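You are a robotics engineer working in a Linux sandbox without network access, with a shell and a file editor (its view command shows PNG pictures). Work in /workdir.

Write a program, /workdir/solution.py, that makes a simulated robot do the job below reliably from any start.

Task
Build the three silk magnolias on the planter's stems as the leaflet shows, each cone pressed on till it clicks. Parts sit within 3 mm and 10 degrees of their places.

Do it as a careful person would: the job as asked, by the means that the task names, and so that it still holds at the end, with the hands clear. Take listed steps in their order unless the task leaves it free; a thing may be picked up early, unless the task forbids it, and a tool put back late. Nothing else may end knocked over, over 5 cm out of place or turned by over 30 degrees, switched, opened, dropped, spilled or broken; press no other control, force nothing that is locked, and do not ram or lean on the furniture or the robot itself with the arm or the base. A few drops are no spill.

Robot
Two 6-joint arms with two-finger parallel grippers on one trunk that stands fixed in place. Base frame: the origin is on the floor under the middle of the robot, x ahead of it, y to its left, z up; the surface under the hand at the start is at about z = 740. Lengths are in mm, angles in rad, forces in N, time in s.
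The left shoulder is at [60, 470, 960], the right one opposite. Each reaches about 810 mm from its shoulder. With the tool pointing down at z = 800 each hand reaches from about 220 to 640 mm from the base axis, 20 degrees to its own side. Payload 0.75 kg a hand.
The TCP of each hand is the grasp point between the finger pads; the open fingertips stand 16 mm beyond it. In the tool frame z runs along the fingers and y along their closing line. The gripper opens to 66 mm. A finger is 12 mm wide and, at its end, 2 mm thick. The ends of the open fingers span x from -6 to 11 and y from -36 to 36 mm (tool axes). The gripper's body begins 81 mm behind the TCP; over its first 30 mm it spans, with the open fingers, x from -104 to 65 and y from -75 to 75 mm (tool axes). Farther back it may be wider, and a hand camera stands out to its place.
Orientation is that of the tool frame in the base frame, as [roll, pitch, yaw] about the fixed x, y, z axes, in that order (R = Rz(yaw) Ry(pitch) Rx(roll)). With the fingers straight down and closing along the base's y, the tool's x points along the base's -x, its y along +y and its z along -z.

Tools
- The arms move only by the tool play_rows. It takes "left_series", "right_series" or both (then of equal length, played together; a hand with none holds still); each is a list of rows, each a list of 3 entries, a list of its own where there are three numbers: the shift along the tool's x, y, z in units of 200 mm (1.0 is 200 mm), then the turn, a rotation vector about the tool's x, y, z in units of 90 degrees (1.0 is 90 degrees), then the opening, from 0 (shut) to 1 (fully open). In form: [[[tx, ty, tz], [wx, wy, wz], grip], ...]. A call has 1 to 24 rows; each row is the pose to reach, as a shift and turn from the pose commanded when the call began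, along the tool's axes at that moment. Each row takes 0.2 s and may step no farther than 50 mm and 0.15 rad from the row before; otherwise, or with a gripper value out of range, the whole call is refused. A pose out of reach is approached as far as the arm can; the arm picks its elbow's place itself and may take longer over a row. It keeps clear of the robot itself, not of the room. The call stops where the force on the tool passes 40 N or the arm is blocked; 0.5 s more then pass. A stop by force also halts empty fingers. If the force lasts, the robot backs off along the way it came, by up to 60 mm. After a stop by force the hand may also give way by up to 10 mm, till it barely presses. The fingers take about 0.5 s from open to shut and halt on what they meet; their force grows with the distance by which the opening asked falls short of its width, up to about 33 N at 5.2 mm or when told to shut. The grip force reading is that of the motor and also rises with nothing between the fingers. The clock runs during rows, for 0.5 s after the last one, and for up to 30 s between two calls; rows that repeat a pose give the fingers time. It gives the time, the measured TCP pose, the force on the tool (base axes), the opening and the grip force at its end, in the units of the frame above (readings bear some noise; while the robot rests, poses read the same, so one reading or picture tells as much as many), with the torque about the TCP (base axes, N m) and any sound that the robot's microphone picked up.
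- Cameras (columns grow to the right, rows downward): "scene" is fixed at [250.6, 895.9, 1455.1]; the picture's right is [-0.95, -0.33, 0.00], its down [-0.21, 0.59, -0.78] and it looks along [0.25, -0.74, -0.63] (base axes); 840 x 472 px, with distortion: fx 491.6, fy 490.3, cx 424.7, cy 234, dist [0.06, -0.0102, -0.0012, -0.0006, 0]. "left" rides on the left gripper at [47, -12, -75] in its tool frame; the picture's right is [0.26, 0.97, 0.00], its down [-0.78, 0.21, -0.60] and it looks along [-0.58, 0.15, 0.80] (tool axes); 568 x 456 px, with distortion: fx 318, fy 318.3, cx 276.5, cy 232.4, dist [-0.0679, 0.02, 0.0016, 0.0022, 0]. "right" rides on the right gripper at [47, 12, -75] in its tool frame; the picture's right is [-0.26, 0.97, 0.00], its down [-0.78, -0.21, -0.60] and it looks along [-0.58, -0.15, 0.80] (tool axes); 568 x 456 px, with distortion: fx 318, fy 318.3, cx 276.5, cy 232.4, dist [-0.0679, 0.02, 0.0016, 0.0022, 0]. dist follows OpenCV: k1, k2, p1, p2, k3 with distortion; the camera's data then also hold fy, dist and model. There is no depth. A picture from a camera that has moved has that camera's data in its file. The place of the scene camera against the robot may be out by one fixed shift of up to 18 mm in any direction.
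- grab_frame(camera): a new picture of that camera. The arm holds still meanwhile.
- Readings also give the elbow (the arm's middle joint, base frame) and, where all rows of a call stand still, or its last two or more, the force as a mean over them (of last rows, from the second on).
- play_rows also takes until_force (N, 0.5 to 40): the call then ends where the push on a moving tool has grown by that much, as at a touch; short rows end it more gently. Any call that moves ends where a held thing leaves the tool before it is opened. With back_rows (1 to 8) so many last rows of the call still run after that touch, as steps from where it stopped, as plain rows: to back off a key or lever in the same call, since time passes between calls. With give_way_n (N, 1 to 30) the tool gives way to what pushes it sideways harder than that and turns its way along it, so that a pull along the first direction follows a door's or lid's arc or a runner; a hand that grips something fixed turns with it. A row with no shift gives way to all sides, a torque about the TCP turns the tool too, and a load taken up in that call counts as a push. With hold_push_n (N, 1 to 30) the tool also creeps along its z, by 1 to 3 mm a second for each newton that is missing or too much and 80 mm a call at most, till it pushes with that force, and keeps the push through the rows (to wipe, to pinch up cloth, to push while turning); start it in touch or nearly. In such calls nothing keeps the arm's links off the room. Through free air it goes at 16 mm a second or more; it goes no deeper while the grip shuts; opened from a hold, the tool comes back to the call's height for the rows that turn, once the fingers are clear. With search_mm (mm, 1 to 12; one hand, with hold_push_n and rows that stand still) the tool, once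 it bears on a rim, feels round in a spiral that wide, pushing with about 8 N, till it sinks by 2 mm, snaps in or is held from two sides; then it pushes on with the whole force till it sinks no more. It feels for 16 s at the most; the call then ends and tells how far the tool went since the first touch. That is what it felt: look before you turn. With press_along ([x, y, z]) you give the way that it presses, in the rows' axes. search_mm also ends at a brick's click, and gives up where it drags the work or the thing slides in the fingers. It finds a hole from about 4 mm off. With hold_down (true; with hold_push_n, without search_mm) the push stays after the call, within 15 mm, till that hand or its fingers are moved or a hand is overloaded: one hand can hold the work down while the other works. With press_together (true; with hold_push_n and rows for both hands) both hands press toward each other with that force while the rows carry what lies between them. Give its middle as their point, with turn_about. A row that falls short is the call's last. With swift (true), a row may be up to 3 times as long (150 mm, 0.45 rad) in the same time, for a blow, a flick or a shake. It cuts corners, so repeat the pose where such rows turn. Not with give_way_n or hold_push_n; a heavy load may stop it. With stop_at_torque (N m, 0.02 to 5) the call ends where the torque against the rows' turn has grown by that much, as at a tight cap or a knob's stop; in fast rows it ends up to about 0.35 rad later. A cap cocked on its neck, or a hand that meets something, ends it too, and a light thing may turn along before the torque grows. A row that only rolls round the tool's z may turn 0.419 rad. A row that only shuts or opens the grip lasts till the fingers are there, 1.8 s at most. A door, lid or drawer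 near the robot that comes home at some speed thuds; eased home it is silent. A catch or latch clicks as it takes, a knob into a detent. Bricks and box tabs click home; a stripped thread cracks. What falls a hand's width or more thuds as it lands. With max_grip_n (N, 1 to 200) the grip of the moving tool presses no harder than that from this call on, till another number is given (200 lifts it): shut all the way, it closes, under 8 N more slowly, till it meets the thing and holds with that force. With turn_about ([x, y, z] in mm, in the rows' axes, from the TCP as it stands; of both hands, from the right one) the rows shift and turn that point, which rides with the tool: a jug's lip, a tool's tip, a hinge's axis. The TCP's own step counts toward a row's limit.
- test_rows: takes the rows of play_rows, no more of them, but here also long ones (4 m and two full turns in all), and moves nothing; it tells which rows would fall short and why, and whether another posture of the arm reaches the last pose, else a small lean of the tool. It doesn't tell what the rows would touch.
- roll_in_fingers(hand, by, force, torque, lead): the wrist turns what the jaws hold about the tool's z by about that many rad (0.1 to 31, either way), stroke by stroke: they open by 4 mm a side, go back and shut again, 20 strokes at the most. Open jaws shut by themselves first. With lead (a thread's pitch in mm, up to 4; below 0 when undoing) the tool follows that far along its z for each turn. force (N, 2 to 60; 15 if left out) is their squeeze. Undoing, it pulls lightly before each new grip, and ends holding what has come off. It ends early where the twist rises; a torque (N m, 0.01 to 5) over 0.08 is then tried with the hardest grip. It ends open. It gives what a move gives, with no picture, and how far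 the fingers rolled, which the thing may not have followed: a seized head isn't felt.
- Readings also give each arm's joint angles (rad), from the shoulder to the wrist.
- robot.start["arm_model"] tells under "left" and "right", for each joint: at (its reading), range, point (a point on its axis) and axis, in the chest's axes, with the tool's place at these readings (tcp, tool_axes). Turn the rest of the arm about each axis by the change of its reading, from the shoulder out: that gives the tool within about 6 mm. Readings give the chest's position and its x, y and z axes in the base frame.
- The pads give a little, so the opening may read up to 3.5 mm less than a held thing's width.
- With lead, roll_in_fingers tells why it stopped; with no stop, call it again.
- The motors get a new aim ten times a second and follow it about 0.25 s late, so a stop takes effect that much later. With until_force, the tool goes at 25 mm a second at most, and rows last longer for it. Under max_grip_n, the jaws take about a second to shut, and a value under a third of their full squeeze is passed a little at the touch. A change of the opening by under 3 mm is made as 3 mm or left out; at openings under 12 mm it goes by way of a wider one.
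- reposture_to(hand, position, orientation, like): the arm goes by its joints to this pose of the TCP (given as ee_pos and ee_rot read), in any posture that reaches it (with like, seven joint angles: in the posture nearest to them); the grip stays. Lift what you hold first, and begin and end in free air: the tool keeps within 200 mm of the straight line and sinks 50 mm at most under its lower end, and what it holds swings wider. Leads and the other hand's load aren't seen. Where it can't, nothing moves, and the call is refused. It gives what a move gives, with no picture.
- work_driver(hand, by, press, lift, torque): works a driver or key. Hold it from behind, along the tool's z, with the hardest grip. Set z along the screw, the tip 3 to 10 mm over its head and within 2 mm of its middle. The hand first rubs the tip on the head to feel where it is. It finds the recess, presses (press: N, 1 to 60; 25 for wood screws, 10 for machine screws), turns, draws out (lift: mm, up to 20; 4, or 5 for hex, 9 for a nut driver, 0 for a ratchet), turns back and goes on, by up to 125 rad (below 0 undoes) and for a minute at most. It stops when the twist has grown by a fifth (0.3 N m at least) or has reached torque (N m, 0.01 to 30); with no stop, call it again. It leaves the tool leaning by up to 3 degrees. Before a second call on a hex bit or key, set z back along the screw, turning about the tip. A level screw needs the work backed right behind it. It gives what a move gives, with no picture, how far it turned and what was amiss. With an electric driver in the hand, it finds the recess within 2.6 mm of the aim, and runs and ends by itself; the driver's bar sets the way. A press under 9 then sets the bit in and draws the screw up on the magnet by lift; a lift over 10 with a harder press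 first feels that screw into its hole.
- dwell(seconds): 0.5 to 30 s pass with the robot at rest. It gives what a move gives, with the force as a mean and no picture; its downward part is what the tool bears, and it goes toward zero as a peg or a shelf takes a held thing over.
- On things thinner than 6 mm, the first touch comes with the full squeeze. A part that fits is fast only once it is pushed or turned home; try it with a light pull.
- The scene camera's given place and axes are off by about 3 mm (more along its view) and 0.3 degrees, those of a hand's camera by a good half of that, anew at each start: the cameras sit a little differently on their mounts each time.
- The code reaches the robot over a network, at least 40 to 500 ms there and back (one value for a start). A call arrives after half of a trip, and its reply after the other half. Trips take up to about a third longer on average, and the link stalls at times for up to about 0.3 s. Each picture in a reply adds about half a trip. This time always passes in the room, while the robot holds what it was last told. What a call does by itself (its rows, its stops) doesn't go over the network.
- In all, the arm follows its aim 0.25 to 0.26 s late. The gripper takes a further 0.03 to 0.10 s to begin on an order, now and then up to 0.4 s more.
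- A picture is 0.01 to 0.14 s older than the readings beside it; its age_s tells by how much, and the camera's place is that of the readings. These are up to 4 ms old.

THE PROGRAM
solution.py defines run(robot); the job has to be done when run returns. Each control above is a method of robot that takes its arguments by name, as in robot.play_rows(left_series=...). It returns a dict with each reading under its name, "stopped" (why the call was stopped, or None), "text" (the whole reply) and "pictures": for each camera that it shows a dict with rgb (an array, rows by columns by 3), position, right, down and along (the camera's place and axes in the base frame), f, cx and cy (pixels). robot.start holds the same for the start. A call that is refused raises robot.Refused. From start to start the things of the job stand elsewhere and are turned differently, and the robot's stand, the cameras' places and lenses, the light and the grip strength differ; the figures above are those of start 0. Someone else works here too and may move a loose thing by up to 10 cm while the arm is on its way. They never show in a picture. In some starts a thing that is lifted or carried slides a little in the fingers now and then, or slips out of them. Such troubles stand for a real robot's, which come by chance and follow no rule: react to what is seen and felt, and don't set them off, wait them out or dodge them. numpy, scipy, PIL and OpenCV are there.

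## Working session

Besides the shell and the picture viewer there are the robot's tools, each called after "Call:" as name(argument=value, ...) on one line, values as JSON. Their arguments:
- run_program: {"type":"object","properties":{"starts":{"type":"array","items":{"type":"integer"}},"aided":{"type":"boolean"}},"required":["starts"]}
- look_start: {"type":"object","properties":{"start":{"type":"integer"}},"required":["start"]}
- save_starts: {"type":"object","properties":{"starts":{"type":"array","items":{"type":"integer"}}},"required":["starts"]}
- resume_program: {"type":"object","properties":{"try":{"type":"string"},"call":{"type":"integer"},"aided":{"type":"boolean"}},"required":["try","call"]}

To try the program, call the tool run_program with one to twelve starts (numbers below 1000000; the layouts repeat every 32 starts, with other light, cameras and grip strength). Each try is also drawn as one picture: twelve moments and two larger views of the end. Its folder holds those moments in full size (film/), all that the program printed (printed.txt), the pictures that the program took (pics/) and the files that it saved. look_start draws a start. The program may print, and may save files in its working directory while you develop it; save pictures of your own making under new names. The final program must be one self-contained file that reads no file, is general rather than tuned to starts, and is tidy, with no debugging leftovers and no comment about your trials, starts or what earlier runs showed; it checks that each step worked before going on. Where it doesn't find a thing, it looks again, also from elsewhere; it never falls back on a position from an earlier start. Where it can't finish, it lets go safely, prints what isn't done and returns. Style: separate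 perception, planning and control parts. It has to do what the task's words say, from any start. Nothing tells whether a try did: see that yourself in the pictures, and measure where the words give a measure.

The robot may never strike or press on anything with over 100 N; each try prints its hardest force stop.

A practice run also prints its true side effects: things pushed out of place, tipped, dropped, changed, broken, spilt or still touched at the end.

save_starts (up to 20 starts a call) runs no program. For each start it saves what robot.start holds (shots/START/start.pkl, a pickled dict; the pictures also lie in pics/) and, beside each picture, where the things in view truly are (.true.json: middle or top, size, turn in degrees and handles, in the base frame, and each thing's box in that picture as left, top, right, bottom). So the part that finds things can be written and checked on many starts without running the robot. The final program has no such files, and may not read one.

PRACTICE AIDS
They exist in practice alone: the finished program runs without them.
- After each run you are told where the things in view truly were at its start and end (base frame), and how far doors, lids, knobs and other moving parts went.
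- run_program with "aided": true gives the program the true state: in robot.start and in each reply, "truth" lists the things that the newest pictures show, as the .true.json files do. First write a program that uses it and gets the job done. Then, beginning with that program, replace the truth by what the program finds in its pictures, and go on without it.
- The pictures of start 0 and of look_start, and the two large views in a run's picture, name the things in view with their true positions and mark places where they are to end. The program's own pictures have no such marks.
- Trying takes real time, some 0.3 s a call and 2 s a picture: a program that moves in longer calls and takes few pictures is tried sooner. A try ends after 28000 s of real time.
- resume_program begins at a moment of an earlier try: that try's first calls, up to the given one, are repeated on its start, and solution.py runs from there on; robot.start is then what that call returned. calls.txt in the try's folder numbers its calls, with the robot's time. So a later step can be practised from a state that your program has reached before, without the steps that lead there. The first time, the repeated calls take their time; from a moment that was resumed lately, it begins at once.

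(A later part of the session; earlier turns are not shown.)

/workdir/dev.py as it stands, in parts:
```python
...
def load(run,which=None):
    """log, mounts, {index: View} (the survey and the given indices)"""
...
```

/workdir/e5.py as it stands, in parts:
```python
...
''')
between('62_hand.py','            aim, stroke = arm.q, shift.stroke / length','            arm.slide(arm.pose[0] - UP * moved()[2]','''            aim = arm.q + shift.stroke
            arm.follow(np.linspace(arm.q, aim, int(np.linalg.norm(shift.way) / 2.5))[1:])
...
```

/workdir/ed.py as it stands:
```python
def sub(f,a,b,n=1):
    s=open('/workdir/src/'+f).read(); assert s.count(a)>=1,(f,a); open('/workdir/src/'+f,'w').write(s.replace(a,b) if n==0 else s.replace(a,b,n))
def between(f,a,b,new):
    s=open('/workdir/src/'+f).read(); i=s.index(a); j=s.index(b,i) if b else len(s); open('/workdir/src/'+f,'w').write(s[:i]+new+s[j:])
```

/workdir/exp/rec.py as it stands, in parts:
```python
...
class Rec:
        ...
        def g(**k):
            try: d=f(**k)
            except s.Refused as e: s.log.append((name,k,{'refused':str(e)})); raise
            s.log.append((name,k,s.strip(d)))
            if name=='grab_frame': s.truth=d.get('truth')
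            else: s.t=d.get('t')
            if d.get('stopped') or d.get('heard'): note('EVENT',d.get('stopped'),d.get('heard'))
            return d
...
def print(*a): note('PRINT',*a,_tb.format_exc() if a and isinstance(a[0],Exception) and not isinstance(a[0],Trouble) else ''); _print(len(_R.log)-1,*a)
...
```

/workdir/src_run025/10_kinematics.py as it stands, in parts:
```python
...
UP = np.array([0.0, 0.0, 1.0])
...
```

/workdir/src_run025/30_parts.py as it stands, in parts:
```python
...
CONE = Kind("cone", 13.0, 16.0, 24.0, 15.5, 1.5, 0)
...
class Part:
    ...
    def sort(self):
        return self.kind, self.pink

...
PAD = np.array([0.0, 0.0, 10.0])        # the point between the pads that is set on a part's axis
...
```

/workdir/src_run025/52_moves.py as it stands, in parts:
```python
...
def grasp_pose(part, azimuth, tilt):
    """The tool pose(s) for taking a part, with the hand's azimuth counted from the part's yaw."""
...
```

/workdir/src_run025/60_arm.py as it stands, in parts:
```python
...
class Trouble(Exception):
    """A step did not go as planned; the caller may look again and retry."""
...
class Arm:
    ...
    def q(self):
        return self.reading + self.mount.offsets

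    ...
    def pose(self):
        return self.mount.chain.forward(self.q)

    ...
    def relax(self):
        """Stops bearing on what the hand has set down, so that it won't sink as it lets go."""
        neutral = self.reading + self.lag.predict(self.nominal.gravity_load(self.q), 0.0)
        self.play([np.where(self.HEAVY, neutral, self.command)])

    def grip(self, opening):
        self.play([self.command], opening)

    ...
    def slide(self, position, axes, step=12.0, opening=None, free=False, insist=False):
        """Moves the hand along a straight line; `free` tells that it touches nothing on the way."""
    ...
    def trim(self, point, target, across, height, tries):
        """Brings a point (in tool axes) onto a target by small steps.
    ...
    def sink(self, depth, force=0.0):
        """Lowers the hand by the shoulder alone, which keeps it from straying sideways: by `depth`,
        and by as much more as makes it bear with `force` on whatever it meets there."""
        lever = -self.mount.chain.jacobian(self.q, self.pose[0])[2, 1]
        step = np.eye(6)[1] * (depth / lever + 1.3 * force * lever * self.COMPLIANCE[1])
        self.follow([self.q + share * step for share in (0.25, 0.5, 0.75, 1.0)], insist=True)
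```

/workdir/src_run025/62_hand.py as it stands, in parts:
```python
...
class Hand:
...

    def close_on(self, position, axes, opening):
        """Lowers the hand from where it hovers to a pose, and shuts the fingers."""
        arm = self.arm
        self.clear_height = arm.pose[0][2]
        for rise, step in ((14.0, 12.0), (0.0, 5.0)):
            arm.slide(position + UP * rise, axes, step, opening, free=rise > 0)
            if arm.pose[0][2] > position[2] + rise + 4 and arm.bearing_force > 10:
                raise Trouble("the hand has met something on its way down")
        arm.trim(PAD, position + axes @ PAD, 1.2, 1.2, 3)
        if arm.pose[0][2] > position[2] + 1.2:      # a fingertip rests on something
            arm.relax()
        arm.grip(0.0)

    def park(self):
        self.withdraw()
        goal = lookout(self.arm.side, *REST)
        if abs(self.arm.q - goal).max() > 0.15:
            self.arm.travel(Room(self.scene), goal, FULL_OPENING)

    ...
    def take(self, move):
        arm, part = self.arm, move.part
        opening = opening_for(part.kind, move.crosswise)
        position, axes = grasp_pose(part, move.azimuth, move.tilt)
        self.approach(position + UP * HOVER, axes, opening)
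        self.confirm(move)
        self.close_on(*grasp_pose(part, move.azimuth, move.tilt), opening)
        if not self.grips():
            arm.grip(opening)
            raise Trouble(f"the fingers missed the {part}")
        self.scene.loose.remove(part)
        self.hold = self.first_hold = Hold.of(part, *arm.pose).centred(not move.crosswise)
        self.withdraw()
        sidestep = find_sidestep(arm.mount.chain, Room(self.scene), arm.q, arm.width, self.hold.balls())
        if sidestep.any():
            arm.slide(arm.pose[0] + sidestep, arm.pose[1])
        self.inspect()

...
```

```bash
cd /workdir; export OMP_NUM_THREADS=1 OPENBLAS_NUM_THREADS=1; cat > grips.py <<'E'
import re,glob,sys,os,numpy as np
np.set_printoptions(precision=1,suppress=True,linewidth=200)
tips={'leaf':3.3,'wide':3.7,'narrow':4.5,'stamen':0.7,'cone':1.5}
num=lambda s:[float(x) for x in re.findall(r'-?\d+\.?\d*',s)]
rows=[]
for r in sorted(glob.glob('runs/'+sys.argv[1])):
    mv=None
    for l in open(r+'/notes.txt'):
        l=l.replace('array','')
        if ' MOVE ' in l:
            m=re.search(r'MOVE (.*?) \[(.*?)\] (\w+) \[(.*?)\]',l); k=[k for k in tips if k in m[1]][0]
            mv=dict(k=k,xy=np.array(num(m[2])),side=m[3],az=num(m[4])[0],tilt=num(m[4])[1],sh=None)
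        elif 'refind' in l and mv and 'None' not in l: mv['sh']=np.array(num(l.split('refind')[1])[:2])
        elif ' grip ' in l and mv and mv['sh'] is not None:
            v=num(l.split('grip')[1]); t=np.radians(mv['tilt'])
            z=740+tips[mv['k']]+6*(abs(np.sin(t))+np.cos(t))
            rows.append((os.path.basename(r),int(l.split()[0]),mv['k'],mv['side'],mv['tilt'],np.linalg.norm(np.array(v[1:3])-mv['xy']-mv['sh']),v[3]-z,v[1],v[2])); mv=None
for k in tips:
    a=np.array([(x[5],x[6]) for x in rows if x[2]==k])
    print(k,len(a),'xy',np.percentile(a[:,0],[50,90,97,100]),'dz',np.percentile(a[:,1],[0,10,50,90,97,100]),'resting',(a[:,1]>1.2).mean().round(2))
for x in rows:
    if x[5]>3 or x[6]>2.3: print(x[:5],np.array(x[5:]))
E
python3 grips.py '02[2-5]*'
```

```text
leaf 146 xy [1.  2.  2.9 4.3] dz [-2.3 -1.1  0.   1.2  2.1  5.1] resting 0.1
wide 135 xy [1.  1.8 2.6 3.7] dz [-1.1 -0.7  0.1  1.7  2.9  3.3] resting 0.14
narrow 159 xy [1.1 2.3 3.4 4.1] dz [-1.5 -0.5  0.5  2.9  3.7  4.5] resting 0.27
stamen 143 xy [1.  1.9 2.4 5.3] dz [-1.8 -0.9  0.   0.8  1.1  6.2] resting 0.01
cone 226 xy [1.2 2.6 3.9 5.9] dz [-2.1 -0.5  0.8  1.9  2.8  5.3] resting 0.28
('022_start32', 324, 'narrow', 'right', 0.0) [   1.8    2.9  495.7 -243.5]
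('022_start39', 426, 'cone', 'right', -25.0) [   3.4    0.5  464.3 -158.1]
('022_start42', 222, 'wide', 'left', -20.0) [  3.6   3.1 598.2 341.9]
('022_start43', 77, 'cone', 'right', -40.0) [  4.5  -0.2 623.2 -41.9]
('022_start45', 224, 'wide', 'left', 25.0) [  3.4  -0.4 370.  330.6]
('022_start45', 305, 'narrow', 'right', -15.0) [   2.3    2.9  557.8 -200.7]
('022_start58', 357, 'narrow', 'left', 25.0) [  2.7   3.3 393.4 -11.1]
('022_start58', 438, 'stamen', 'left', 25.0) [   5.3    6.2  285.  -122.6]
('022_start60', 76, 'cone', 'right', -45.0) [  3.1   5.3 630.5 -24.7]
('022_start60', 146, 'leaf', 'left', 25.0) [  3.    1.3 540.5 306.7]
('022_start60', 314, 'narrow', 'right', -5.0) [   2.8    3.2  581.5 -309. ]
('023_start64', 359, 'narrow', 'right', 0.0) [   3.     3.   392.8 -261.9]
('023_start65', 310, 'narrow', 'right', 0.0) [   1.9    3.1  566.1 -435.6]
('023_start67', 203, 'wide', 'left', -20.0) [  1.9   2.3 596.3 281.6]
('023_start67', 320, 'narrow', 'right', 20.0) [   2.3    2.8  474.1 -302.9]
('023_start67', 568, 'cone', 'right', -40.0) [   3.8    1.6  415.5 -131.2]
('023_start68', 275, 'narrow', 'right', -10.0) [   1.5    2.8  521.5 -271.3]
('023_start69', 286, 'narrow', 'right', 5.0) [   3.8    2.5  320.4 -285. ]
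('023_start69', 337, 'narrow', 'right', 0.0) [   2.     2.7  479.3 -218.8]
('023_start70', 51, 'narrow', 'left', 0.0) [  1.8   3.8 409.3 156.3]
('023_start70', 182, 'cone', 'left', -35.0) [  2.1   2.6 623.1  49.7]
('023_start70', 649, 'cone', 'left', -40.0) [  1.8   2.3 546.1 319.8]
('024_start64', 177, 'leaf', 'right', -35.0) [  2.6   2.3 591.1 -87.6]
('024_start64', 367, 'narrow', 'right', 0.0) [   3.3    3.3  496.8 -241. ]
('024_start68', 49, 'leaf', 'left', 25.0) [  3.1  -0.1 414.2  16.5]
('024_start68', 269, 'narrow', 'right', -10.0) [   3.6    2.8  522.7 -274.2]
('024_start68', 488, 'cone', 'right', -40.0) [   3.2    1.4  467.  -192.9]
('024_start70', 51, 'narrow', 'left', 0.0) [  2.9   4.  410.8 156.7]
('024_start70', 184, 'cone', 'left', -35.0) [  4.2   1.8 619.5  47.7]
('024_start70', 613, 'cone', 'left', -40.0) [  1.    2.4 545.2 333.7]
('024_start72', 288, 'narrow', 'right', 0.0) [   4.1    3.1  449.  -307.4]
('024_start73', 194, 'wide', 'left', -10.0) [  3.7   2.7 512.1 331.5]
('024_start74', 204, 'wide', 'left', -20.0) [  1.2   2.9 596.1 341.2]
('024_start74', 294, 'narrow', 'right', 15.0) [   1.6    2.7  337.3 -430.6]
('024_start74', 334, 'narrow', 'right', 25.0) [   2.     2.6  501.9 -343.8]
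('024_start74', 499, 'cone', 'left', -45.0) [  3.1   2.1 370.6  37.5]
('024_start75', 129, 'leaf', 'right', 25.0) [   3.1   -0.8  605.  -258.4]
('024_start76', 87, 'leaf', 'left', 25.0) [  4.3  -1.1 598.1 170. ]
('024_start76', 173, 'wide', 'left', -15.0) [  1.4   3.1 542.5 324.5]
('024_start76', 218, 'wide', 'left', -15.0) [  1.8   2.7 403.4 193.8]
('024_start76', 508, 'cone', 'left', -40.0) [   2.4    2.9  411.3 -130.6]
('024_start77', 361, 'narrow', 'right', -10.0) [   2.     2.7  557.9 -197.7]
('024_start78', 212, 'narrow', 'right', -30.0) [  1.3   2.3 293.9 -74. ]
('024_start78', 232, 'wide', 'left', -35.0) [  1.2   2.9 625.6 436.2]
('024_start79', 137, 'leaf', 'right', -25.0) [   0.9    2.3  636.1 -140.4]
('024_start79', 228, 'wide', 'left', 25.0) [  3.3  -0.3 375.1 384.4]
('024_start79', 297, 'narrow', 'right', -5.0) [   1.9    3.1  481.  -140.7]
('024_start79', 437, 'cone', 'left', -40.0) [  3.5   2.6 431.8  -0.6]
('024_start79', 465, 'cone', 'left', -40.0) [  4.8   1.5 407.6 255.2]
('024_start80', 291, 'narrow', 'right', -5.0) [   3.     3.9  506.7 -161.8]
('024_start80', 335, 'narrow', 'right', 0.0) [   0.9    2.8  496.8 -280.2]
('025_start81', 493, 'cone', 'left', -40.0) [  3.    1.1 336.6 115.7]
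('025_start82', 268, 'narrow', 'right', -15.0) [   2.1    2.9  468.9 -161.2]
('025_start82', 309, 'narrow', 'right', 5.0) [   4.1    2.1  459.6 -326.4]
('025_start83', 105, 'leaf', 'left', -40.0) [  2.4   5.1 615.1  22. ]
('025_start83', 303, 'narrow', 'right', -25.0) [   3.2    2.5  359.9 -133.9]
('025_start83', 354, 'narrow', 'right', -45.0) [   1.3    4.1  706.1 -156.4]
('025_start83', 533, 'cone', 'left', -40.0) [  2.1   2.7 586.2 364.2]
('025_start83', 555, 'cone', 'left', -40.0) [  3.3   2.9 565.8 349.4]
('025_start83', 583, 'cone', 'left', -40.0) [  5.9   2.9 574.2 335.8]
('025_start83', 605, 'cone', 'left', -40.0) [  2.3   2.9 563.8 344.3]
('025_start83', 658, 'cone', 'left', -40.0) [  4.7   3.1 458.4 400.2]
('025_start83', 680, 'cone', 'left', -40.0) [  2.9   3.  463.1 415.1]
('025_start83', 708, 'cone', 'left', -40.0) [  3.3   2.6 456.4 402.6]
('025_start84', 415, 'cone', 'left', -35.0) [  4.1   1.1 336.4 114.4]
('025_start85', 153, 'leaf', 'left', 25.0) [  1.1   2.4 586.8 228. ]
('025_start85', 350, 'narrow', 'right', -5.0) [   3.8    4.5  573.3 -262.8]
('025_start85', 369, 'narrow', 'left', 25.0) [   1.2    3.7  365.1 -101.4]
('025_start86', 148, 'wide', 'left', -25.0) [  0.3   3.3 675.4 350.2]
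('025_start86', 244, 'narrow', 'right', 5.0) [   1.4    2.7  307.9 -368.3]
('025_start87', 195, 'wide', 'left', -25.0) [  1.9   3.  605.3 314.9]
('025_start87', 321, 'narrow', 'right', 5.0) [   2.     3.7  503.4 -370.7]
('025_start89', 124, 'leaf', 'right', 25.0) [   3.     0.8  503.1 -169.8]
('025_start89', 566, 'cone', 'right', -40.0) [   4.2    2.5  473.5 -240.4]
('025_start91', 260, 'narrow', 'right', 0.0) [   2.4    2.8  414.4 -220.7]
```

```bash
cd /workdir; ls exp; cat exp/rec.py; cat build.py
```

```text
base.py
common.py
e1.py
e10.py
e2.py
e3.py
e4.py
e5.py
e6.py
e7.py
e8.py
e9.py
holes.py
rec.py
short.py
import pickle as _pickle, traceback as _tb
np.set_printoptions(precision=2,suppress=True,linewidth=200)
class Rec:
    """dev only: logs every call"""
    def __init__(s,robot): s._r=robot; s.start=robot.start; s.Refused=robot.Refused; s.log=[('start',{},s.strip(robot.start))]; s.truth=None
    def strip(s,d): return {**d,'pictures':{c:{k:v for k,v in p.items() if k!='rgb'} for c,p in d.get('pictures',{}).items()}}
    def __getattr__(s,name):
        f=getattr(s._r,name)
        def g(**k):
            try: d=f(**k)
            except s.Refused as e: s.log.append((name,k,{'refused':str(e)})); raise
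            s.log.append((name,k,s.strip(d)))
            if name=='grab_frame': s.truth=d.get('truth')
            else: s.t=d.get('t')
            if d.get('stopped') or d.get('heard'): note('EVENT',d.get('stopped'),d.get('heard'))
            return d
        return g
    def dump(s): _pickle.dump(s.log,open('log.pkl','wb'))
_R=None; _J=None; _S={}
def note(*a): open('notes.txt','a').write('%d %.0f '%(len(_R.log)-1,getattr(_R,'t',0) or 0)+' '.join(map(str,a))+'\n')
def _wrap(owner,name,after=None,before=None):
    g=globals(); f=g[name] if owner is None else getattr(owner,name)
    def w(*a,**k):
        if before: before(*a,**k)
        r=f(*a,**k)
        if after: after(r,*a,**k)
        return r
    g.__setitem__(name,w) if owner is None else setattr(owner,name,w)
def _near(p):
    T=[t for t in (_R.truth or []) if p.kind.name in t['name']]
    if not T: return ''
    t=min(T,key=lambda t:np.linalg.norm(t['centre']-p.middle))
    return 'TRUE d%s yaw%.0f tilt%s'%(np.round(t['centre']-p.middle),np.degrees(wrap(deg(t['yaw'])-p.yaw,2*np.pi/(p.kind.lobes or 1))),t['tilt'])
def _state():
    _S[len(_R.log)-1]=dict(errors={s:a.mount.errors.copy() for s,a in _J.arms.items()},planter=(_J.scene.planter.pose.copy(),dict(_J.scene.planter.layers)),loose=[(p.kind.name,p.pink,p.origin,p.axes) for p in _J.scene.loose],wood=np.packbits(_J.scene.ground.wood),known=np.packbits(_J.scene.ground.known))
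_H={}
def _fh(r,v,h):
    _H[len(_R.log)-1]=(h.part.kind.name,h.part.pink,h.origin,h.axes)
    note('  hold',None if r is None else (np.round(r.origin+r.axes[:,2]*r.part.kind.hub/2-h.origin-h.axes[:,2]*h.part.kind.hub/2,1),'%.1f'%np.degrees(log_rot(r.axes@h.axes.T)[1])),'w',_J.arms[v.mount.side].width,_near((r or h).part_at(*v.hand)))
_wrap(None,'fit_hold',_fh)
_wrap(None,'refind',lambda r,v,p:note('  refind',r and (np.round(r.middle-p.middle,1)[:2],'%.0f'%np.degrees(wrap(r.yaw-p.yaw))),_near(r or p)))
_wrap(None,'find_pin_through_hole',lambda r,v,e:note('  pin',None if r is None else np.round(r-e,1)[:2]))
_wrap(None,'find_pin_over_stamens',lambda r,v,e:note('  pinS',None if r is None else np.round(r-e,1)[:2]))
_wrap(None,'find_turn_on_pin',lambda r,v,p:note('  turn',len(v),None if r is None else '%.0f'%np.degrees(r),_near(p)))
_wrap(None,'fit_cone_hold',lambda r,v,h:_fh(r,v,h))
_wrap(None,'calibrate',lambda r,*a:note('calibrated',len(a[1].holes),'%.2f'%r))
_wrap(None,'find_planter',lambda r,v,b=None:note('planter',len(v),r and r.pose,r and r.fit(v).found,r and '%.2f'%r.fit(v).share,[(t['centre'],t['yaw'],t['tilt']) for t in _R.truth or [] if t['name']=='stem planter']))
_wrap(Hand,'carry_out',None,lambda h,m:(_state(),note('MOVE',m.part,np.round(m.part.middle[:2]),m.side,np.degrees([m.azimuth,m.tilt]),'->',m.stem if m.stem is not None else np.round(m.goal.middle[:2]),'%.1f'%m.cost)))
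_wrap(Hand,'shift',lambda r,h,s:note('  shifted',h.scene.planter.pose),lambda h,s:(_state(),note('SHIFT',s.side,s.stem,s.way,h.scene.planter.pose,s.poses[-1],'stroke',s.stroke)))
_wrap(Hand,'lower',lambda r,h,o,a,n=3:note('  lower',np.round(h.held.origin-o,1)))
_wrap(Hand,'enter',lambda r,h,s,a:note('  entered',np.round(h.held.origin-h.tip(s),1),'pinerr',h.pin_errors.get(s)))
_wrap(Arm,'sink',lambda r,a,d,f=0:f and note('  sink',np.round(_J.hands[a.side].held.origin-_J.hands[a.side].tip(_J.hands[a.side].move.stem),1),'elbow %.2f'%a.q[2]))
_wrap(Arm,'push',lambda r,a,f:note('  push',f[2],np.round(a.pose[0]+a.pose[1]@PAD,1),a.reply[a.side+'_wrist_force']))
_wrap(Job,'look_at',lambda r,j,*a:note('look',r[0].mount.side,np.round(r[0].camera.origin),'missing',[(k.name,p,n) for (k,p),n in j.scene.missing().items()]))
_print=print
def print(*a): note('PRINT',*a,_tb.format_exc() if a and isinstance(a[0],Exception) and not isinstance(a[0],Trouble) else ''); _print(len(_R.log)-1,*a)
_wrap(Arm,'grip',lambda r,a,o:o==0 and note('  grip',a.width,np.round(a.pose[0]+a.pose[1]@PAD,1)))
def _job(r,j,robot):
    global _J; _J=j
_wrap(Job,'__init__',_job)
_run=run
def run(robot):
    global _R
    _R=Rec(robot)
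    try: _run(_R); note('END')
    except Exception: note('CRASH',_tb.format_exc()); raise
    finally: _R.dump(); _pickle.dump((_S,_H),open('state.pkl','wb'))
import sys,glob
# usage: build.py [dev main files...]  -> solution.py
src=''.join(open(f).read() for f in sorted(glob.glob('/workdir/src/*.py')))
for f in sys.argv[1:]: src+='\n'+open(f).read()
open('/workdir/solution.py','w').write(src.rstrip()+'\n'); compile(src,'solution.py','exec')
```

```bash
cd /workdir; export OMP_NUM_THREADS=1 OPENBLAS_NUM_THREADS=1; cat > rests.py <<'E'
import re,glob,sys,os,pickle,numpy as np
np.set_printoptions(precision=1,suppress=True,linewidth=200)
from scipy.spatial.transform import Rotation as R
out={}
for r in sorted(glob.glob('runs/'+sys.argv[1])):
    L=pickle.load(open(r+'/log.pkl','rb')); mv=None
    for l in open(r+'/notes.txt'):
        if ' MOVE ' in l:
            m=re.search(r'MOVE (.*?) \[(.*?)\] (\w+) \[(.*?)\]',l); mv=([k for k in ('leaf','wide','narrow','stamen','cone') if k in m[1]][0],m[3]); a=None
        elif 'refind' in l: a=int(l.split()[0])
        elif ' grip ' in l and mv and a:
            b=int(l.split()[0]); k,s=mv; mv=None
            P=np.array([np.array(L[i][2][s+'_ee_pos'])+R.from_euler('xyz',L[i][2][s+'_ee_rot']).apply([0,0,10]) for i in range(a+1,b+1)])
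            F=np.array([L[i][2][s+'_wrist_force'][2] for i in range(a+1,b+1)])
            n=[len(L[i][1].get(s+'_series',[])) for i in range(a+1,b+1)]
            rest=n[-2]==1
            out.setdefault((k,rest),[]).append((os.path.basename(r)[4:],b,P[1:,2]-P[1,2],F[1:]-F[0],np.linalg.norm(P[-2,:2]-P[-3,:2]),np.linalg.norm(P[-1,:2]-P[-2,:2])))
for k in ('narrow','cone','wide'):
    print(k,len(out[k,True]),len(out[k,False]))
    for x in out[k,True][-12:]: print('  ',*x[:4],'%.1f %.1f'%x[4:])
for k in out:
    if not k[1]: print(k,'force rise after slide',np.percentile([x[3][0] for x in out[k]],[50,90,97]),'before grip',np.percentile([x[3][-2] for x in out[k]],[50,90,97]),'jump at grip',np.percentile([x[5] for x in out[k]],[50,90,97]))
E
python3 rests.py '02[4-5]*'
```

```text
narrow 24 71
   start81 356 [ 0.  -0.1 -0.2 -0.2 -0.2 -0.1] [ 5.7  4.7  7.   7.6 -1.9 -2.9] 0.1 0.2
   start82 268 [ 0.  -0.4 -0.4 -0.4 -0.4 -0.2] [ 0.8  3.8  6.   6.2 -2.3 -4.3] 0.0 0.2
   start82 309 [ 0.  -0.1 -0.1 -0.2  0.1  0.2] [ 3.   5.   6.1  6.6 -3.8 -3.7] 0.9 3.0
   start83 303 [ 0.  -0.2 -0.3 -0.4 -0.5 -0.3] [ 3.8  7.1  8.4 13.2 -0.8 -3.7] 0.6 1.9
   start83 354 [ 0.  -0.2 -0.3 -0.3 -0.4 -0.3] [ 2.2  1.   3.   2.7 -5.8 -4.5] 0.3 0.1
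   start85 326 [ 0.  -1.7 -2.1 -2.3 -2.4 -2.2] [-0.2  0.8  1.4 -0.7 -3.8 -3.3] 0.4 0.1
   start85 350 [ 0.  -0.7 -0.8 -0.8  0.5  0.6] [ 3.2  7.6  7.  10.6 -2.5 -1.7] 1.3 1.6
   start85 369 [ 0.  -5.2 -5.3 -5.3 -3.7 -3.2] [-0.8 -0.2 -0.6  0.8 -2.5 -3.3] 0.8 0.4
   start86 244 [ 0.  -0.1 -0.2 -0.2  0.2  0.5] [16.1 21.2 27.  29.8  3.3 -2.7] 0.8 1.1
   start87 321 [ 0.  -0.3 -0.4 -0.5  0.   0.2] [ 4.9 10.2 11.3 14.1 -4.5 -3.5] 0.1 1.0
   start91 260 [ 0.  -0.1 -0.3 -0.3  0.1  0.2] [ 7.7 12.3 15.5 17.6  0.8 -5.2] 0.5 1.4
   start92 328 [ 0.  -0.3 -0.3 -0.5 -0.2 -0. ] [ 1.3  1.1  1.3  3.5 -5.5 -3.4] 0.3 0.4
cone 40 90
   start87 502 [ 0.  -0.1  0.1  0.3  0.3  0.4] [ 4.2 10.3  7.3  7.2 -4.  -3.1] 0.1 0.3
   start88 411 [ 0.  -0.  -0.  -0.   0.   0.1] [ 6.2  4.8  4.4  4.6 -0.9 -1.6] 0.1 0.6
   start88 485 [ 0.  -0.1 -0.1 -0.1 -0.1 -0.1] [ 2.3  4.1  5.3  6.8 -3.2 -4.7] 0.1 0.3
   start89 456 [0.  0.  0.1 0.1 0.1 0.3] [ 4.   4.7  6.5  5.8 -5.3 -4.2] 0.0 0.7
   start89 485 [ 0.   0.  -0.  -0.1  0.   0.1] [ 3.4  2.5  6.   6.4 -2.9 -3.8] 0.1 0.2
   start89 524 [ 0.  -0.1 -0.1 -0.1  0.   0.2] [ 5.5  8.8  8.6  9.  -0.9 -2.5] 0.0 0.7
   start89 566 [ 0.  -0.1 -0.1 -0.   0.1  0.6] [ 3.7  4.8  3.6  4.5 -6.9 -4. ] 0.1 6.2
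   start89 588 [ 0.   0.  -0.1 -0.  -0.   0.1] [ 4.   6.9  5.6  6.7  0.4 -1.2] 0.1 1.3
   start91 380 [0.  0.  0.1 0.  0.  0.1] [ 4.   3.8  7.5  9.7 -1.6 -3.5] 0.1 0.1
   start91 400 [ 0.  -0.1 -0.2 -0.2 -0.2  0. ] [ 4.4  6.7 10.5 11.8  0.9 -0.6] 0.0 0.4
   start92 78 [ 0.  -0.1 -0.1 -0.1 -0.1  0. ] [-0.1 -1.5 -2.5 -2.1 -6.1 -5.1] 0.3 0.1
   start92 525 [0.  0.  0.  0.1 0.1 0.1] [ 5.9  7.1  8.4  8.2 -1.7 -2.1] 0.1 0.5
wide 11 70
   start68 148 [ 0.  -0.3 -0.5 -0.6 -0.5 -0.1] [ 0.7  1.2  4.9  5.4 -2.2 -3.4] 0.1 1.2
   start72 167 [ 0.   0.  -0.2 -0.4 -0.1  0.1] [ 1.5  2.8  4.9  7.5 -1.7 -2.5] 0.1 1.6
   start73 194 [ 0.  -0.1 -0.3 -0.3 -0.2  0.1] [ 5.1  6.6  9.4 12.8 -3.8 -5.4] 0.3 4.2
   start74 204 [ 0.   0.1  0.1 -0.   0.3  0.2] [ 1.   0.4  1.4  3.7 -3.9 -3.2] 0.5 0.4
   start76 173 [ 0.  -0.2 -0.3 -0.4  0.2  0.6] [ 6.3  7.   8.5 10.4 -2.3 -3.5] 0.1 0.4
   start76 218 [ 0.  -0.2 -0.2 -0.3  0.1  0.4] [ 4.7  9.7  9.4 12.3  0.2 -2.3] 0.1 1.3
   start78 232 [ 0.  -0.1 -0.4 -0.4  0.1  0.4] [ 0.3  1.1  0.7  2.1 -4.7 -5.6] 0.4 0.2
   start82 154 [0.  0.6 0.7 0.7 0.5 0.6] [-0.4 -1.7 -1.9 -0.3 -5.4 -4.1] 0.5 0.3
   start83 206 [ 0.   0.1 -0.   0.1  0.1  0.5] [ 2.8  0.  -0.5 -0.7 -4.4 -3.5] 1.5 0.2
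   start86 148 [ 0.  -0.3 -0.2 -0.3 -0.1  0.5] [ 0.4  3.2  4.2  6.2 -4.2 -4.2] 0.1 1.9
   start87 195 [ 0.  -0.1 -0.3 -0.4 -0.3 -0.1] [ 0.3  2.6  4.1  3.5 -4.7 -3.2] 0.0 0.4
('stamen', False) force rise after slide [0.2 1.1 1.8] before grip [-0.4  1.   1.7] jump at grip [0.5 1.5 1.8]
('leaf', False) force rise after slide [0.2 1.1 1.6] before grip [-0.4  1.   1.4] jump at grip [0.6 1.8 2.3]
('wide', False) force rise after slide [0.5 2.2 3.7] before grip [-0.2  2.6  3.8] jump at grip [0.5 1.4 2. ]
('narrow', False) force rise after slide [1.  2.5 4.2] before grip [0.5 2.6 4.7] jump at grip [0.4 1.3 1.5]
('cone', False) force rise after slide [1.  3.5 6. ] before grip [0.8 3.5 7.9] jump at grip [0.7 1.7 2.7]
```

```bash
cd /workdir; export OMP_NUM_THREADS=1 OPENBLAS_NUM_THREADS=1; cat > rests2.py <<'E'
import re,glob,sys,os,pickle,numpy as np
np.set_printoptions(precision=1,suppress=True,linewidth=200)
from scipy.spatial.transform import Rotation as R
num=lambda s:[float(x) for x in re.findall(r'-?\d+\.?\d*',s)]
out=[]
for r in sorted(glob.glob('runs/'+sys.argv[1])):
    L=pickle.load(open(r+'/log.pkl','rb')); mv=None
    for l in open(r+'/notes.txt'):
        l=l.replace('array','')
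        if ' MOVE ' in l:
            m=re.search(r'MOVE (.*?) \[(.*?)\] (\w+) \[(.*?)\] -> (\S)',l); mv=m if m[1]=='cone' and m[5]!='[' else None; a=b=None
        elif not mv: continue
        elif 'refind' in l and 'None' not in l: a=int(l.split()[0]); xy=np.array(num(mv[2]))+num(l.split('refind')[1])[:2]
        elif ' grip ' in l and a: b=int(l.split()[0]); g=np.array(num(l.split('grip')[1])[1:4])
        elif ' hold ' in l and b:
            s=mv[3]; h=num(l.split('hold')[1]); t=np.radians(num(mv[4])[1]); mv=None
            Rs=[R.from_euler('xyz',L[i][2][s+'_ee_rot']) for i in range(a+1,b+1)]
            P=np.array([np.array(L[i][2][s+'_ee_pos'])+q.apply([0,0,10]) for i,q in zip(range(a+1,b+1),Rs)])
            F=np.array([L[i][2][s+'_wrist_force'][2] for i in range(a+1,b+1)])
            n=[len(L[i][1].get(s+'_series',[])) for i in range(a+1,b+1)]
            y=Rs[-1].apply([0,1,0]); x=Rs[-1].apply([1,0,0])*[1,1,0]; x/=np.linalg.norm(x)
            e=np.r_[g[:2]-xy,0]
            out.append((h[0],h[3],n[-2]==1,g[2]-741.5-6*(abs(np.sin(t))+np.cos(t)),F[1:].max()-F[0],e@x,e@y,(P[-1]-P[-2])@x,(P[-1]-P[-2])@y,np.degrees(Rs[-1].apply([0,1,0])[2]),os.path.basename(r)[1:]+' %d'%b))
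out.sort()
print('first swing rest dz force ex ey jx jy roll')
for o in out[:26]: print(np.array(o[:-1]),o[-1])
A=np.array([o[:-1] for o in out])
print(len(A)); print('rest',A[A[:,2]==1,0].mean(),A[A[:,2]==1,0].std(),(A[:,2]==1).sum(),'free',A[A[:,2]==0,0].mean(),A[A[:,2]==0,0].std())
for k,nm in enumerate('first swing rest dz force ex ey jx jy roll'.split()): print(nm,'%.2f %.2f'%(np.corrcoef(A[:,0],A[:,k])[0,1],np.corrcoef(A[:,0],abs(A[:,k]))[0,1]),end=' | ')
E
python3 rests2.py '02[2-5]*'
```

```text
first swing rest dz force ex ey jx jy roll
[-9.6  7.9  1.   3.1 12.3 -2.3  4.2 -0.4  0.5 -1.8] 25_start83 658
[-8.6 -6.5  1.   2.9  5.6 -2.9  1.6 -4.4 -1.1 -0.7] 25_start83 555
[-6.8  7.3  1.   1.6  7.2 -3.8  0.5 -6.2 -0.3  1.7] 23_start67 568
[-5.2  4.1  1.   2.9  8.7 -5.6  1.9 -7.1 -0.3 -0.4] 25_start83 583
[-4.   3.2  0.   1.5 15.7 -1.5 -4.5 -1.7 -4.   0.2] 24_start79 465
[-3.5  2.9  1.   1.9  9.7  1.8  0.6  0.1  0.1 -1.9] 25_start91 380
[-3.4 10.6  1.   2.9  8.8 -2.2  0.7 -3.8 -1.5 -0.9] 25_start83 605
[-3.3  3.9  0.   1.1  4.3  1.  -2.  -0.  -0.1 -0.4] 23_start65 523
[-3.1  3.4  0.   1.1  5.   1.5 -2.  -1.4 -0.  -0.9] 22_start60 576
[-3.   2.3  0.   1.2  5.1  1.3  1.2 -0.   0.4 -1.1] 22_start46 565
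[-2.9 -0.4  1.   2.3 12.2  0.4  1.8  0.8  0.5 -0.7] 23_start70 649
[-2.8  4.2  1.   2.5  4.8 -4.1  0.3 -6.2 -0.1 -0. ] 25_start89 566
[-2.7  3.   0.   0.8  4.7  1.6  2.1 -0.5  1.9 -1.5] 22_start60 473
[-2.5  1.1  1.   3.  10.7  2.5  1.6 -0.1  0.  -2. ] 25_start83 680
[-2.2 -1.8  1.   2.7  3.5  0.6  2.   0.2 -0.1  0. ] 25_start83 533
[-2.1  3.4  0.   0.8  4.1  0.4  2.1 -0.5  2.2 -1.6] 24_start73 482
[-2.1  4.   0.   0.4  4.7  1.3  0.2 -0.2 -0.6 -2.9] 25_start91 444
[-1.9  2.5  1.   2.6  6.3 -3.5 -0.1 -1.2  0.1 -1.8] 24_start79 437
[-1.8  3.3  1.   1.8  6.5 -0.3 -2.1  0.  -0.7  0.2] 25_start89 456
[-1.7  3.2  0.   0.7  0.2  1.6  0.1  0.7 -0.8 -0.6] 24_start80 572
[-1.7  4.2  0.   0.7  2.1 -0.4  0.4 -0.   0.7 -2.2] 24_start80 527
[-1.6  4.2  0.   1.   3.9  0.5  1.2  0.1  1.7 -1.2] 24_start80 487
[-1.5  0.6  1.   1.7  6.5 -0.3 -1.1 -0.1  0.  -0.9] 25_start85 479
[-1.5  3.2  0.   0.7  2.5  1.4 -0.6  0.2 -0.8  0.1] 22_start45 457
[-1.5  3.6  1.   1.3  1.6 -0.1 -0.8 -0.1  0.2  2. ] 24_start70 570
[-1.5  3.9  0.   0.9  5.3  0.5  0.6  0.4  0.1  0.1] 24_start76 545
132
rest -1.5365384615384616 1.9668433168750616 52 free -0.705 0.868749100718959
first 1.00 -0.99 | swing -0.10 -0.45 | rest -0.28 -0.28 | dz -0.50 -0.50 | force -0.29 -0.29 | ex 0.35 -0.51 | ey -0.26 -0.43 | jx 0.57 -0.56 | jy 0.08 -0.09 | roll 0.13 0.00 | 
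```

```bash
cd /workdir; export OMP_NUM_THREADS=1 OPENBLAS_NUM_THREADS=1; cat > e.py <<'E'
from ed import *
between('62_hand.py','    def close_on(','    def park(','''    def close_on(self, position, axes, opening, lift=0.0):
        """Lowers the hand from where it hovers to a pose, and shuts the fingers.

        If a fingertip comes to rest on something first, the hand stays that high, or by `lift` higher."""
        arm = self.arm
        self.clear_height = arm.pose[0][2]
        for rise, step in ((14.0, 12.0), (0.0, 5.0)):
            unloaded = arm.bearing_force
            arm.slide(position + UP * rise, axes, step, opening, free=rise > 0)
            if arm.pose[0][2] > position[2] + rise + 4 and arm.bearing_force > 10:
                raise Trouble("the hand has met something on its way down")
        for _ in range(4):
            above = arm.pose[0][2] - position[2]
            if above > 1.2 - lift and arm.bearing_force > unloaded + 2.5:
                position = position + UP * (above + lift)
                arm.relax()
                if lift:
                    arm.sink(-lift)
            arm.trim(PAD, position + axes @ PAD, 1.2, 1.2, 1)
        if arm.pose[0][2] > position[2] + 1.2:
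            arm.relax()
        arm.grip(0.0)

''')
sub('62_hand.py',"self.close_on(*grasp_pose(part, move.azimuth, move.tilt), opening)","self.close_on(*grasp_pose(part, move.azimuth, move.tilt), opening, lift=1.0 if part.kind is CONE else 0.0)")
E
python3 e.py; python3 lint.py; python3 build.py exp/rec.py
```

```text
never loaded: ['__init__', '__str__', '_']
undefined: set()
blank runs: [] single before banner []
```

Call:
run_program(starts=[83,89,90,79])

```text
start 83: the program ran to its end; ended at 1077 s after 585 calls; force stops 0; side effects: none; picture: runs/031_start83/film.png
truly, at the start (base frame, mm): stem planter middle [443.0, 90.0, 847.0], turned 71.0 degrees; leaf pair middle [657.0, 321.0, 746.0], turned -106.0 degrees; wide petal ring middle [372.0, 491.0, 751.0], turned -100.0 degrees; narrow petal ring middle [494.0, -128.0, 756.0], turned -115.0 degrees; stamen ring middle [271.0, 367.0, 745.0], turned 13.0 degrees; leaf pair middle [609.0, 23.0, 746.0], turned -128.0 degrees; wide petal ring middle [400.0, 351.0, 751.0], turned -2.0 degrees; narrow petal ring middle [701.0, -158.0, 756.0], turned 101.0 degrees; stamen ring middle [296.0, 108.0, 745.0], turned 1.0 degrees; leaf pair middle [478.0, -249.0, 746.0], turned 43.0 degrees; wide petal ring middle [595.0, 486.0, 751.0], turned -73.0 degrees; narrow petal ring middle [347.0, -192.0, 756.0], turned 14.0 degrees; stamen ring middle [301.0, 261.0, 745.0], turned 164.0 degrees; flower cone middle [615.0, 218.0, 748.0], turned 137.0 degrees; flower cone middle [314.0, 333.0, 748.0], turned -61.0 degrees; flower cone middle [582.0, 117.0, 748.0], turned -140.0 degrees
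truly, at the end (base frame, mm): stem planter middle [443.0, 90.0, 847.0], turned 71.0 degrees; leaf pair middle [403.0, -27.0, 861.0], turned -106.0 degrees; wide petal ring middle [485.0, 207.0, 878.0], turned 8.0 degrees; narrow petal ring middle [483.0, 205.0, 895.0], turned -111.0 degrees; stamen ring middle [483.0, 207.0, 896.0], turned 164.0 degrees; leaf pair middle [483.0, 207.0, 861.0], turned 71.0 degrees; wide petal ring middle [442.0, 91.0, 923.0], turned 134.0 degrees; narrow petal ring middle [442.0, 90.0, 940.0], turned 130.0 degrees; stamen ring middle [443.0, 89.0, 941.0], turned -94.0 degrees; leaf pair middle [443.0, 90.0, 906.0], turned 72.0 degrees; wide petal ring middle [404.0, -29.0, 878.0], turned -48.0 degrees; narrow petal ring middle [403.0, -29.0, 895.0], turned -108.0 degrees; stamen ring middle [402.0, -27.0, 896.0], turned 48.0 degrees; flower cone middle [443.0, 90.0, 959.0], turned -132.0 degrees; flower cone middle [483.0, 207.0, 914.0], turned 58.0 degrees; flower cone middle [403.0, -28.0, 914.0], turned 157.0 degrees
342 the pink narrow petal ring sits too far askew in the fingers
498 the cone has shifted in the fingers

start 89: the program ran to its end; ended at 933 s after 567 calls; force stops 0; side effects: none; picture: runs/031_start89/film.png
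truly, at the start (base frame, mm): stem planter middle [469.0, 27.0, 847.0], turned 139.0 degrees; leaf pair middle [539.0, 276.0, 746.0], turned -176.0 degrees; wide petal ring middle [358.0, 383.0, 751.0], turned -80.0 degrees; narrow petal ring middle [387.0, -322.0, 756.0], turned -97.0 degrees; stamen ring middle [572.0, 205.0, 745.0], turned -151.0 degrees; leaf pair middle [504.0, -170.0, 746.0], turned 147.0 degrees; wide petal ring middle [372.0, 241.0, 751.0], turned -49.0 degrees; narrow petal ring middle [511.0, -298.0, 756.0], turned -13.0 degrees; stamen ring middle [306.0, 70.0, 745.0], turned 93.0 degrees; leaf pair middle [699.0, -261.0, 746.0], turned -16.0 degrees; wide petal ring middle [489.0, 397.0, 751.0], turned -94.0 degrees; narrow petal ring middle [370.0, -206.0, 756.0], turned 119.0 degrees; stamen ring middle [277.0, 123.0, 745.0], turned 18.0 degrees; flower cone middle [298.0, -300.0, 748.0], turned 120.0 degrees; flower cone middle [262.0, 45.0, 748.0], turned -142.0 degrees; flower cone middle [291.0, -7.0, 748.0], turned 38.0 degrees
truly, at the end (base frame, mm): stem planter middle [469.0, 27.0, 847.0], turned 139.0 degrees; leaf pair middle [375.0, 108.0, 861.0], turned 139.0 degrees; wide petal ring middle [375.0, 110.0, 878.0], turned 81.0 degrees; narrow petal ring middle [375.0, 109.0, 895.0], turned 78.0 degrees; stamen ring middle [375.0, 108.0, 896.0], turned 179.0 degrees; leaf pair middle [562.0, -54.0, 861.0], turned 138.0 degrees; wide petal ring middle [468.0, 29.0, 923.0], turned 82.0 degrees; narrow petal ring middle [467.0, 27.0, 940.0], turned 142.0 degrees; stamen ring middle [468.0, 27.0, 941.0], turned 87.0 degrees; leaf pair middle [468.0, 27.0, 906.0], turned -41.0 degrees; wide petal ring middle [564.0,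 -54.0, 878.0], turned 18.0 degrees; narrow petal ring middle [563.0, -55.0, 895.0], turned -44.0 degrees; stamen ring middle [562.0, -54.0, 896.0], turned 1.0 degrees; flower cone middle [562.0, -54.0, 914.0], turned -85.0 degrees; flower cone middle [469.0, 27.0, 959.0], turned -133.0 degrees; flower cone middle [375.0, 108.0, 914.0], turned -174.0 degrees

start 90: the program ran to its end; ended at 1120 s after 577 calls; force stops 0; side effects: none; picture: runs/031_start90/film.png
truly, at the start (base frame, mm): stem planter middle [583.0, 118.0, 847.0], turned 112.0 degrees; leaf pair middle [509.0, 307.0, 746.0], turned -5.0 degrees; wide petal ring middle [406.0, 445.0, 751.0], turned -88.0 degrees; narrow petal ring middle [361.0, -285.0, 756.0], turned 130.0 degrees; stamen ring middle [285.0, -120.0, 745.0], turned 153.0 degrees; leaf pair middle [491.0, -124.0, 746.0], turned -64.0 degrees; wide petal ring middle [310.0, 212.0, 751.0], turned 113.0 degrees; narrow petal ring middle [531.0, -299.0, 756.0], turned -104.0 degrees; stamen ring middle [345.0, -120.0, 745.0], turned 56.0 degrees; leaf pair middle [681.0, -191.0, 746.0], turned -79.0 degrees; wide petal ring middle [547.0, 425.0, 751.0], turned 151.0 degrees; narrow petal ring middle [378.0, -22.0, 756.0], turned -82.0 degrees; stamen ring middle [300.0, 1.0, 745.0], turned 29.0 degrees; flower cone middle [437.0, 152.0, 748.0], turned 89.0 degrees; flower cone middle [590.0, -83.0, 748.0], turned -6.0 degrees; flower cone middle [441.0, 106.0, 748.0], turned -147.0 degrees
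truly, at the end (base frame, mm): stem planter middle [556.0, 130.0, 847.0], turned 88.0 degrees; leaf pair middle [561.0, 254.0, 861.0], turned 88.0 degrees; wide petal ring middle [562.0, 255.0, 878.0], turned 28.0 degrees; narrow petal ring middle [552.0, 6.0, 895.0], turned -29.0 degrees; stamen ring middle [550.0, 7.0, 896.0], turned -60.0 degrees; leaf pair middle [551.0, 7.0, 861.0], turned -92.0 degrees; wide petal ring middle [557.0, 129.0, 923.0], turned -30.0 degrees; narrow petal ring middle [556.0, 129.0, 940.0], turned -89.0 degrees; stamen ring middle [556.0, 130.0, 941.0], turned 96.0 degrees; leaf pair middle [556.0, 130.0, 906.0], turned 91.0 degrees; wide petal ring middle [549.0, 6.0, 878.0], turned -154.0 degrees; narrow petal ring middle [560.0, 253.0, 895.0], turned -93.0 degrees; stamen ring middle [560.0, 254.0, 896.0], turned 114.0 degrees; flower cone middle [556.0, 130.0, 959.0], turned -142.0 degrees; flower cone middle [551.0, 7.0, 914.0], turned -90.0 degrees; flower cone middle [561.0, 254.0, 914.0], turned 77.0 degrees
165 the fingers missed the leaf pair
168 the leaf pair isn't where it was

start 79: the program ran to its end; ended at 740 s after 418 calls; force stops 0; side effects: none; picture: runs/031_start79/film.png
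truly, at the start (base frame, mm): stem planter middle [568.0, 239.0, 847.0], turned -104.0 degrees; leaf pair middle [559.0, 418.0, 746.0], turned 0.0 degrees; wide petal ring middle [341.0, 537.0, 751.0], turned 86.0 degrees; narrow petal ring middle [359.0, -128.0, 756.0], turned -28.0 degrees; stamen ring middle [354.0, 212.0, 745.0], turned -82.0 degrees; leaf pair middle [603.0, -9.0, 746.0], turned -22.0 degrees; wide petal ring middle [374.0, 383.0, 751.0], turned 112.0 degrees; narrow petal ring middle [480.0, -142.0, 756.0], turned -3.0 degrees; stamen ring middle [491.0, 50.0, 745.0], turned -80.0 degrees; leaf pair middle [635.0, -142.0, 746.0], turned 8.0 degrees; wide petal ring middle [626.0, 524.0, 751.0], turned -106.0 degrees; narrow petal ring middle [325.0, 53.0, 756.0], turned 92.0 degrees; stamen ring middle [266.0, -25.0, 745.0], turned -64.0 degrees; flower cone middle [455.0, 192.0, 748.0], turned 87.0 degrees; flower cone middle [398.0, 183.0, 748.0], turned -141.0 degrees; flower cone middle [429.0, 0.0, 748.0], turned 146.0 degrees
truly, at the end (base frame, mm): stem planter middle [568.0, 239.0, 847.0], turned -104.0 degrees; leaf pair middle [539.0, 119.0, 861.0], turned 78.0 degrees; wide petal ring middle [598.0, 358.0, 878.0], turned -105.0 degrees; narrow petal ring middle [540.0, 119.0, 895.0], turned 20.0 degrees; stamen ring middle [598.0, 360.0, 896.0], turned 168.0 degrees; leaf pair middle [598.0, 360.0, 861.0], turned 76.0 degrees; wide petal ring middle [374.0, 383.0, 751.0], turned 112.0 degrees; narrow petal ring middle [480.0, -142.0, 756.0], turned -3.0 degrees; stamen ring middle [491.0, 50.0, 745.0], turned -80.0 degrees; leaf pair middle [730.0, -137.0, 746.0], turned 10.0 degrees; wide petal ring middle [538.0, 117.0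, 878.0], turned -102.0 degrees; narrow petal ring middle [597.0, 359.0, 895.0], turned -162.0 degrees; stamen ring middle [539.0, 118.0, 896.0], turned 7.0 degrees; flower cone middle [410.0, 259.0, 747.0], turned -141.0 degrees; flower cone middle [598.0, 360.0, 914.0], turned 88.0 degrees; flower cone middle [539.0, 119.0, 914.0], turned -161.0 degrees
148 the fingers missed the leaf pair
151 the leaf pair isn't where it was
418 Not done: stem 2 still lacks: leaf pair, pink wide petal ring, pink narrow petal ring, stamen ring, cone
```

```bash
cd /workdir; export OMP_NUM_THREADS=1 OPENBLAS_NUM_THREADS=1; awk '$1>=135 && $1<=185' runs/031_start79/notes.txt | cut -c1-150 | sed 's/array//g'; grep "MOVE\|SHIFT" runs/031_start79/notes.txt | tail -14 | cut -c1-120;  tail -12 runs/031_start79/notes.txt | cut -c1-150; python3 rests2.py '031*' | head -8
```

```text
135 233   lower [ 1.2 -0.   0.7]
139 237   turn 1 0 
140 242 MOVE leaf pair [ 634. -141.] right [205. -25.] -> [440. -55.] 6.8
142 246   refind (([-0.1,  0.4]), '0') 
147 253   grip 0.0 [ 634.7 -140.9  751.4]
148 254 PRINT the fingers missed the leaf pair 
149 256 MOVE leaf pair [ 634. -140.] right [35. 25.] -> [440. -55.] 6.9
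151 262   refind None 
151 262 PRINT the leaf pair isn't where it was 
154 272 look right [ 546. -169. 1079.] missing [('leaf pair', False, 1)]
157 281 look right [ 631. -303. 1081.] missing [('leaf pair', False, 1)]
158 292 MOVE wide petal ring [338. 536.] left [175.  25.] -> 1 0.4
160 296   refind (([0.5, 0.3]), '0') 
163 301   grip 12.2 [338.9 536.2 752. ]
165 303   hold (([-0.1,  0.6, -1.5]), '-0.2') w 12.2 
167 308   hold (([ 0., -0., -0.]), '0.0') w 12.2 
172 314   pin [-0.6 -0.2]
178 321   sink [-0.5  0.2 -4.2] elbow 1.46
179 323   sink [-0.5  0.1 -9. ] elbow 1.46
179 323   entered [-0.5  0.1 -9. ] pinerr [-0.61 -0.42  0.  ]
180 325   lower [ 0.9 -0.5  0.6]
184 330   turn 1 -1 
184 330 MOVE wide petal ring [625. 527.] left [335.  25.] -> -1 0.6
48 83 MOVE cone [453. 193.] left [ 0. -5.] -> [410. 260.] 5.1
61 107 MOVE leaf pair [558. 419.] left [270.  25.] -> -1 0.7
88 156 MOVE leaf pair [603.  -9.] right [235. -40.] -> [350. -40.] 12.5
107 191 MOVE leaf pair [350. -40.] left [305.  20.] -> 1 0.7
140 242 MOVE leaf pair [ 634. -141.] right [205. -25.] -> [440. -55.] 6.8
149 256 MOVE leaf pair [ 634. -140.] right [35. 25.] -> [440. -55.] 6.9
158 292 MOVE wide petal ring [338. 536.] left [175.  25.] -> 1 0.4
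184 330 MOVE wide petal ring [625. 527.] left [335.  25.] -> -1 0.6
212 385 MOVE narrow petal ring [325.  52.] left [250.  25.] -> 1 0.6
234 425 MOVE narrow petal ring [ 358. -128.] left [340.  30.] -> -1 1.1
261 475 MOVE stamen ring [352. 212.] left [125.  25.] -> 1 0.5
292 522 MOVE stamen ring [266. -25.] left [225.  25.] -> -1 0.7
330 574 MOVE cone [397. 183.] left [  0. -40.] -> 1 2.7
363 625 MOVE cone [428.   1.] left [  0. -40.] -> -1 3.9
398 686 look left [ 547.  329. 1076.] missing []
401 693 look left [ 478.  191. 1076.] missing []
403 699 look left [ 476.  456. 1137.] missing []
406 706 look left [ 605.  284. 1076.] missing []
406 706 planter 4 [567.1  239.56   1.33] 356 0.87 []
409 715 look left [ 546.  329. 1076.] missing []
412 722 look left [ 477.  191. 1076.] missing []
414 728 look left [ 476.  454. 1137.] missing []
417 735 look left [ 606.  283. 1076.] missing []
417 735 planter 4 [567.   239.67   1.33] 361 0.88 []
418 740 PRINT Not done: stem 2 still lacks: leaf pair, pink wide petal ring, pink narrow petal ring, stamen ring, cone 
418 740 END
first swing rest dz force ex ey jx jy roll
[-2.3  0.2  0.   2.8  2.7 -0.2 -1.9  0.1 -0.8 -1.2] 31_start83 495
[-1.9 -3.6  0.   3.4  5.6  0.2 -0.1 -0.  -0.4 -0.2] 31_start83 519
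[-1.9  2.7  0.   2.   5.5  1.3 -2.2  1.3 -1.6 -0.1] 31_start90 560
[-1.1  1.3  1.   2.6  2.1 -3.6  0.8 -0.5  0.6 -4. ] 31_start79 376
[-1.   3.   1.   2.3  2.4 -4.6  3.1 -2.9  2.7  0.8] 31_start89 464
[-0.9  1.1  0.   2.8  3.4  0.2  0.2 -0.  -0.1 -2.1] 31_start83 565
[-0.8  0.9  0.   3.2  6.1 -0.1 -0.3 -0.   0.3  0.8] 31_start90 473
```

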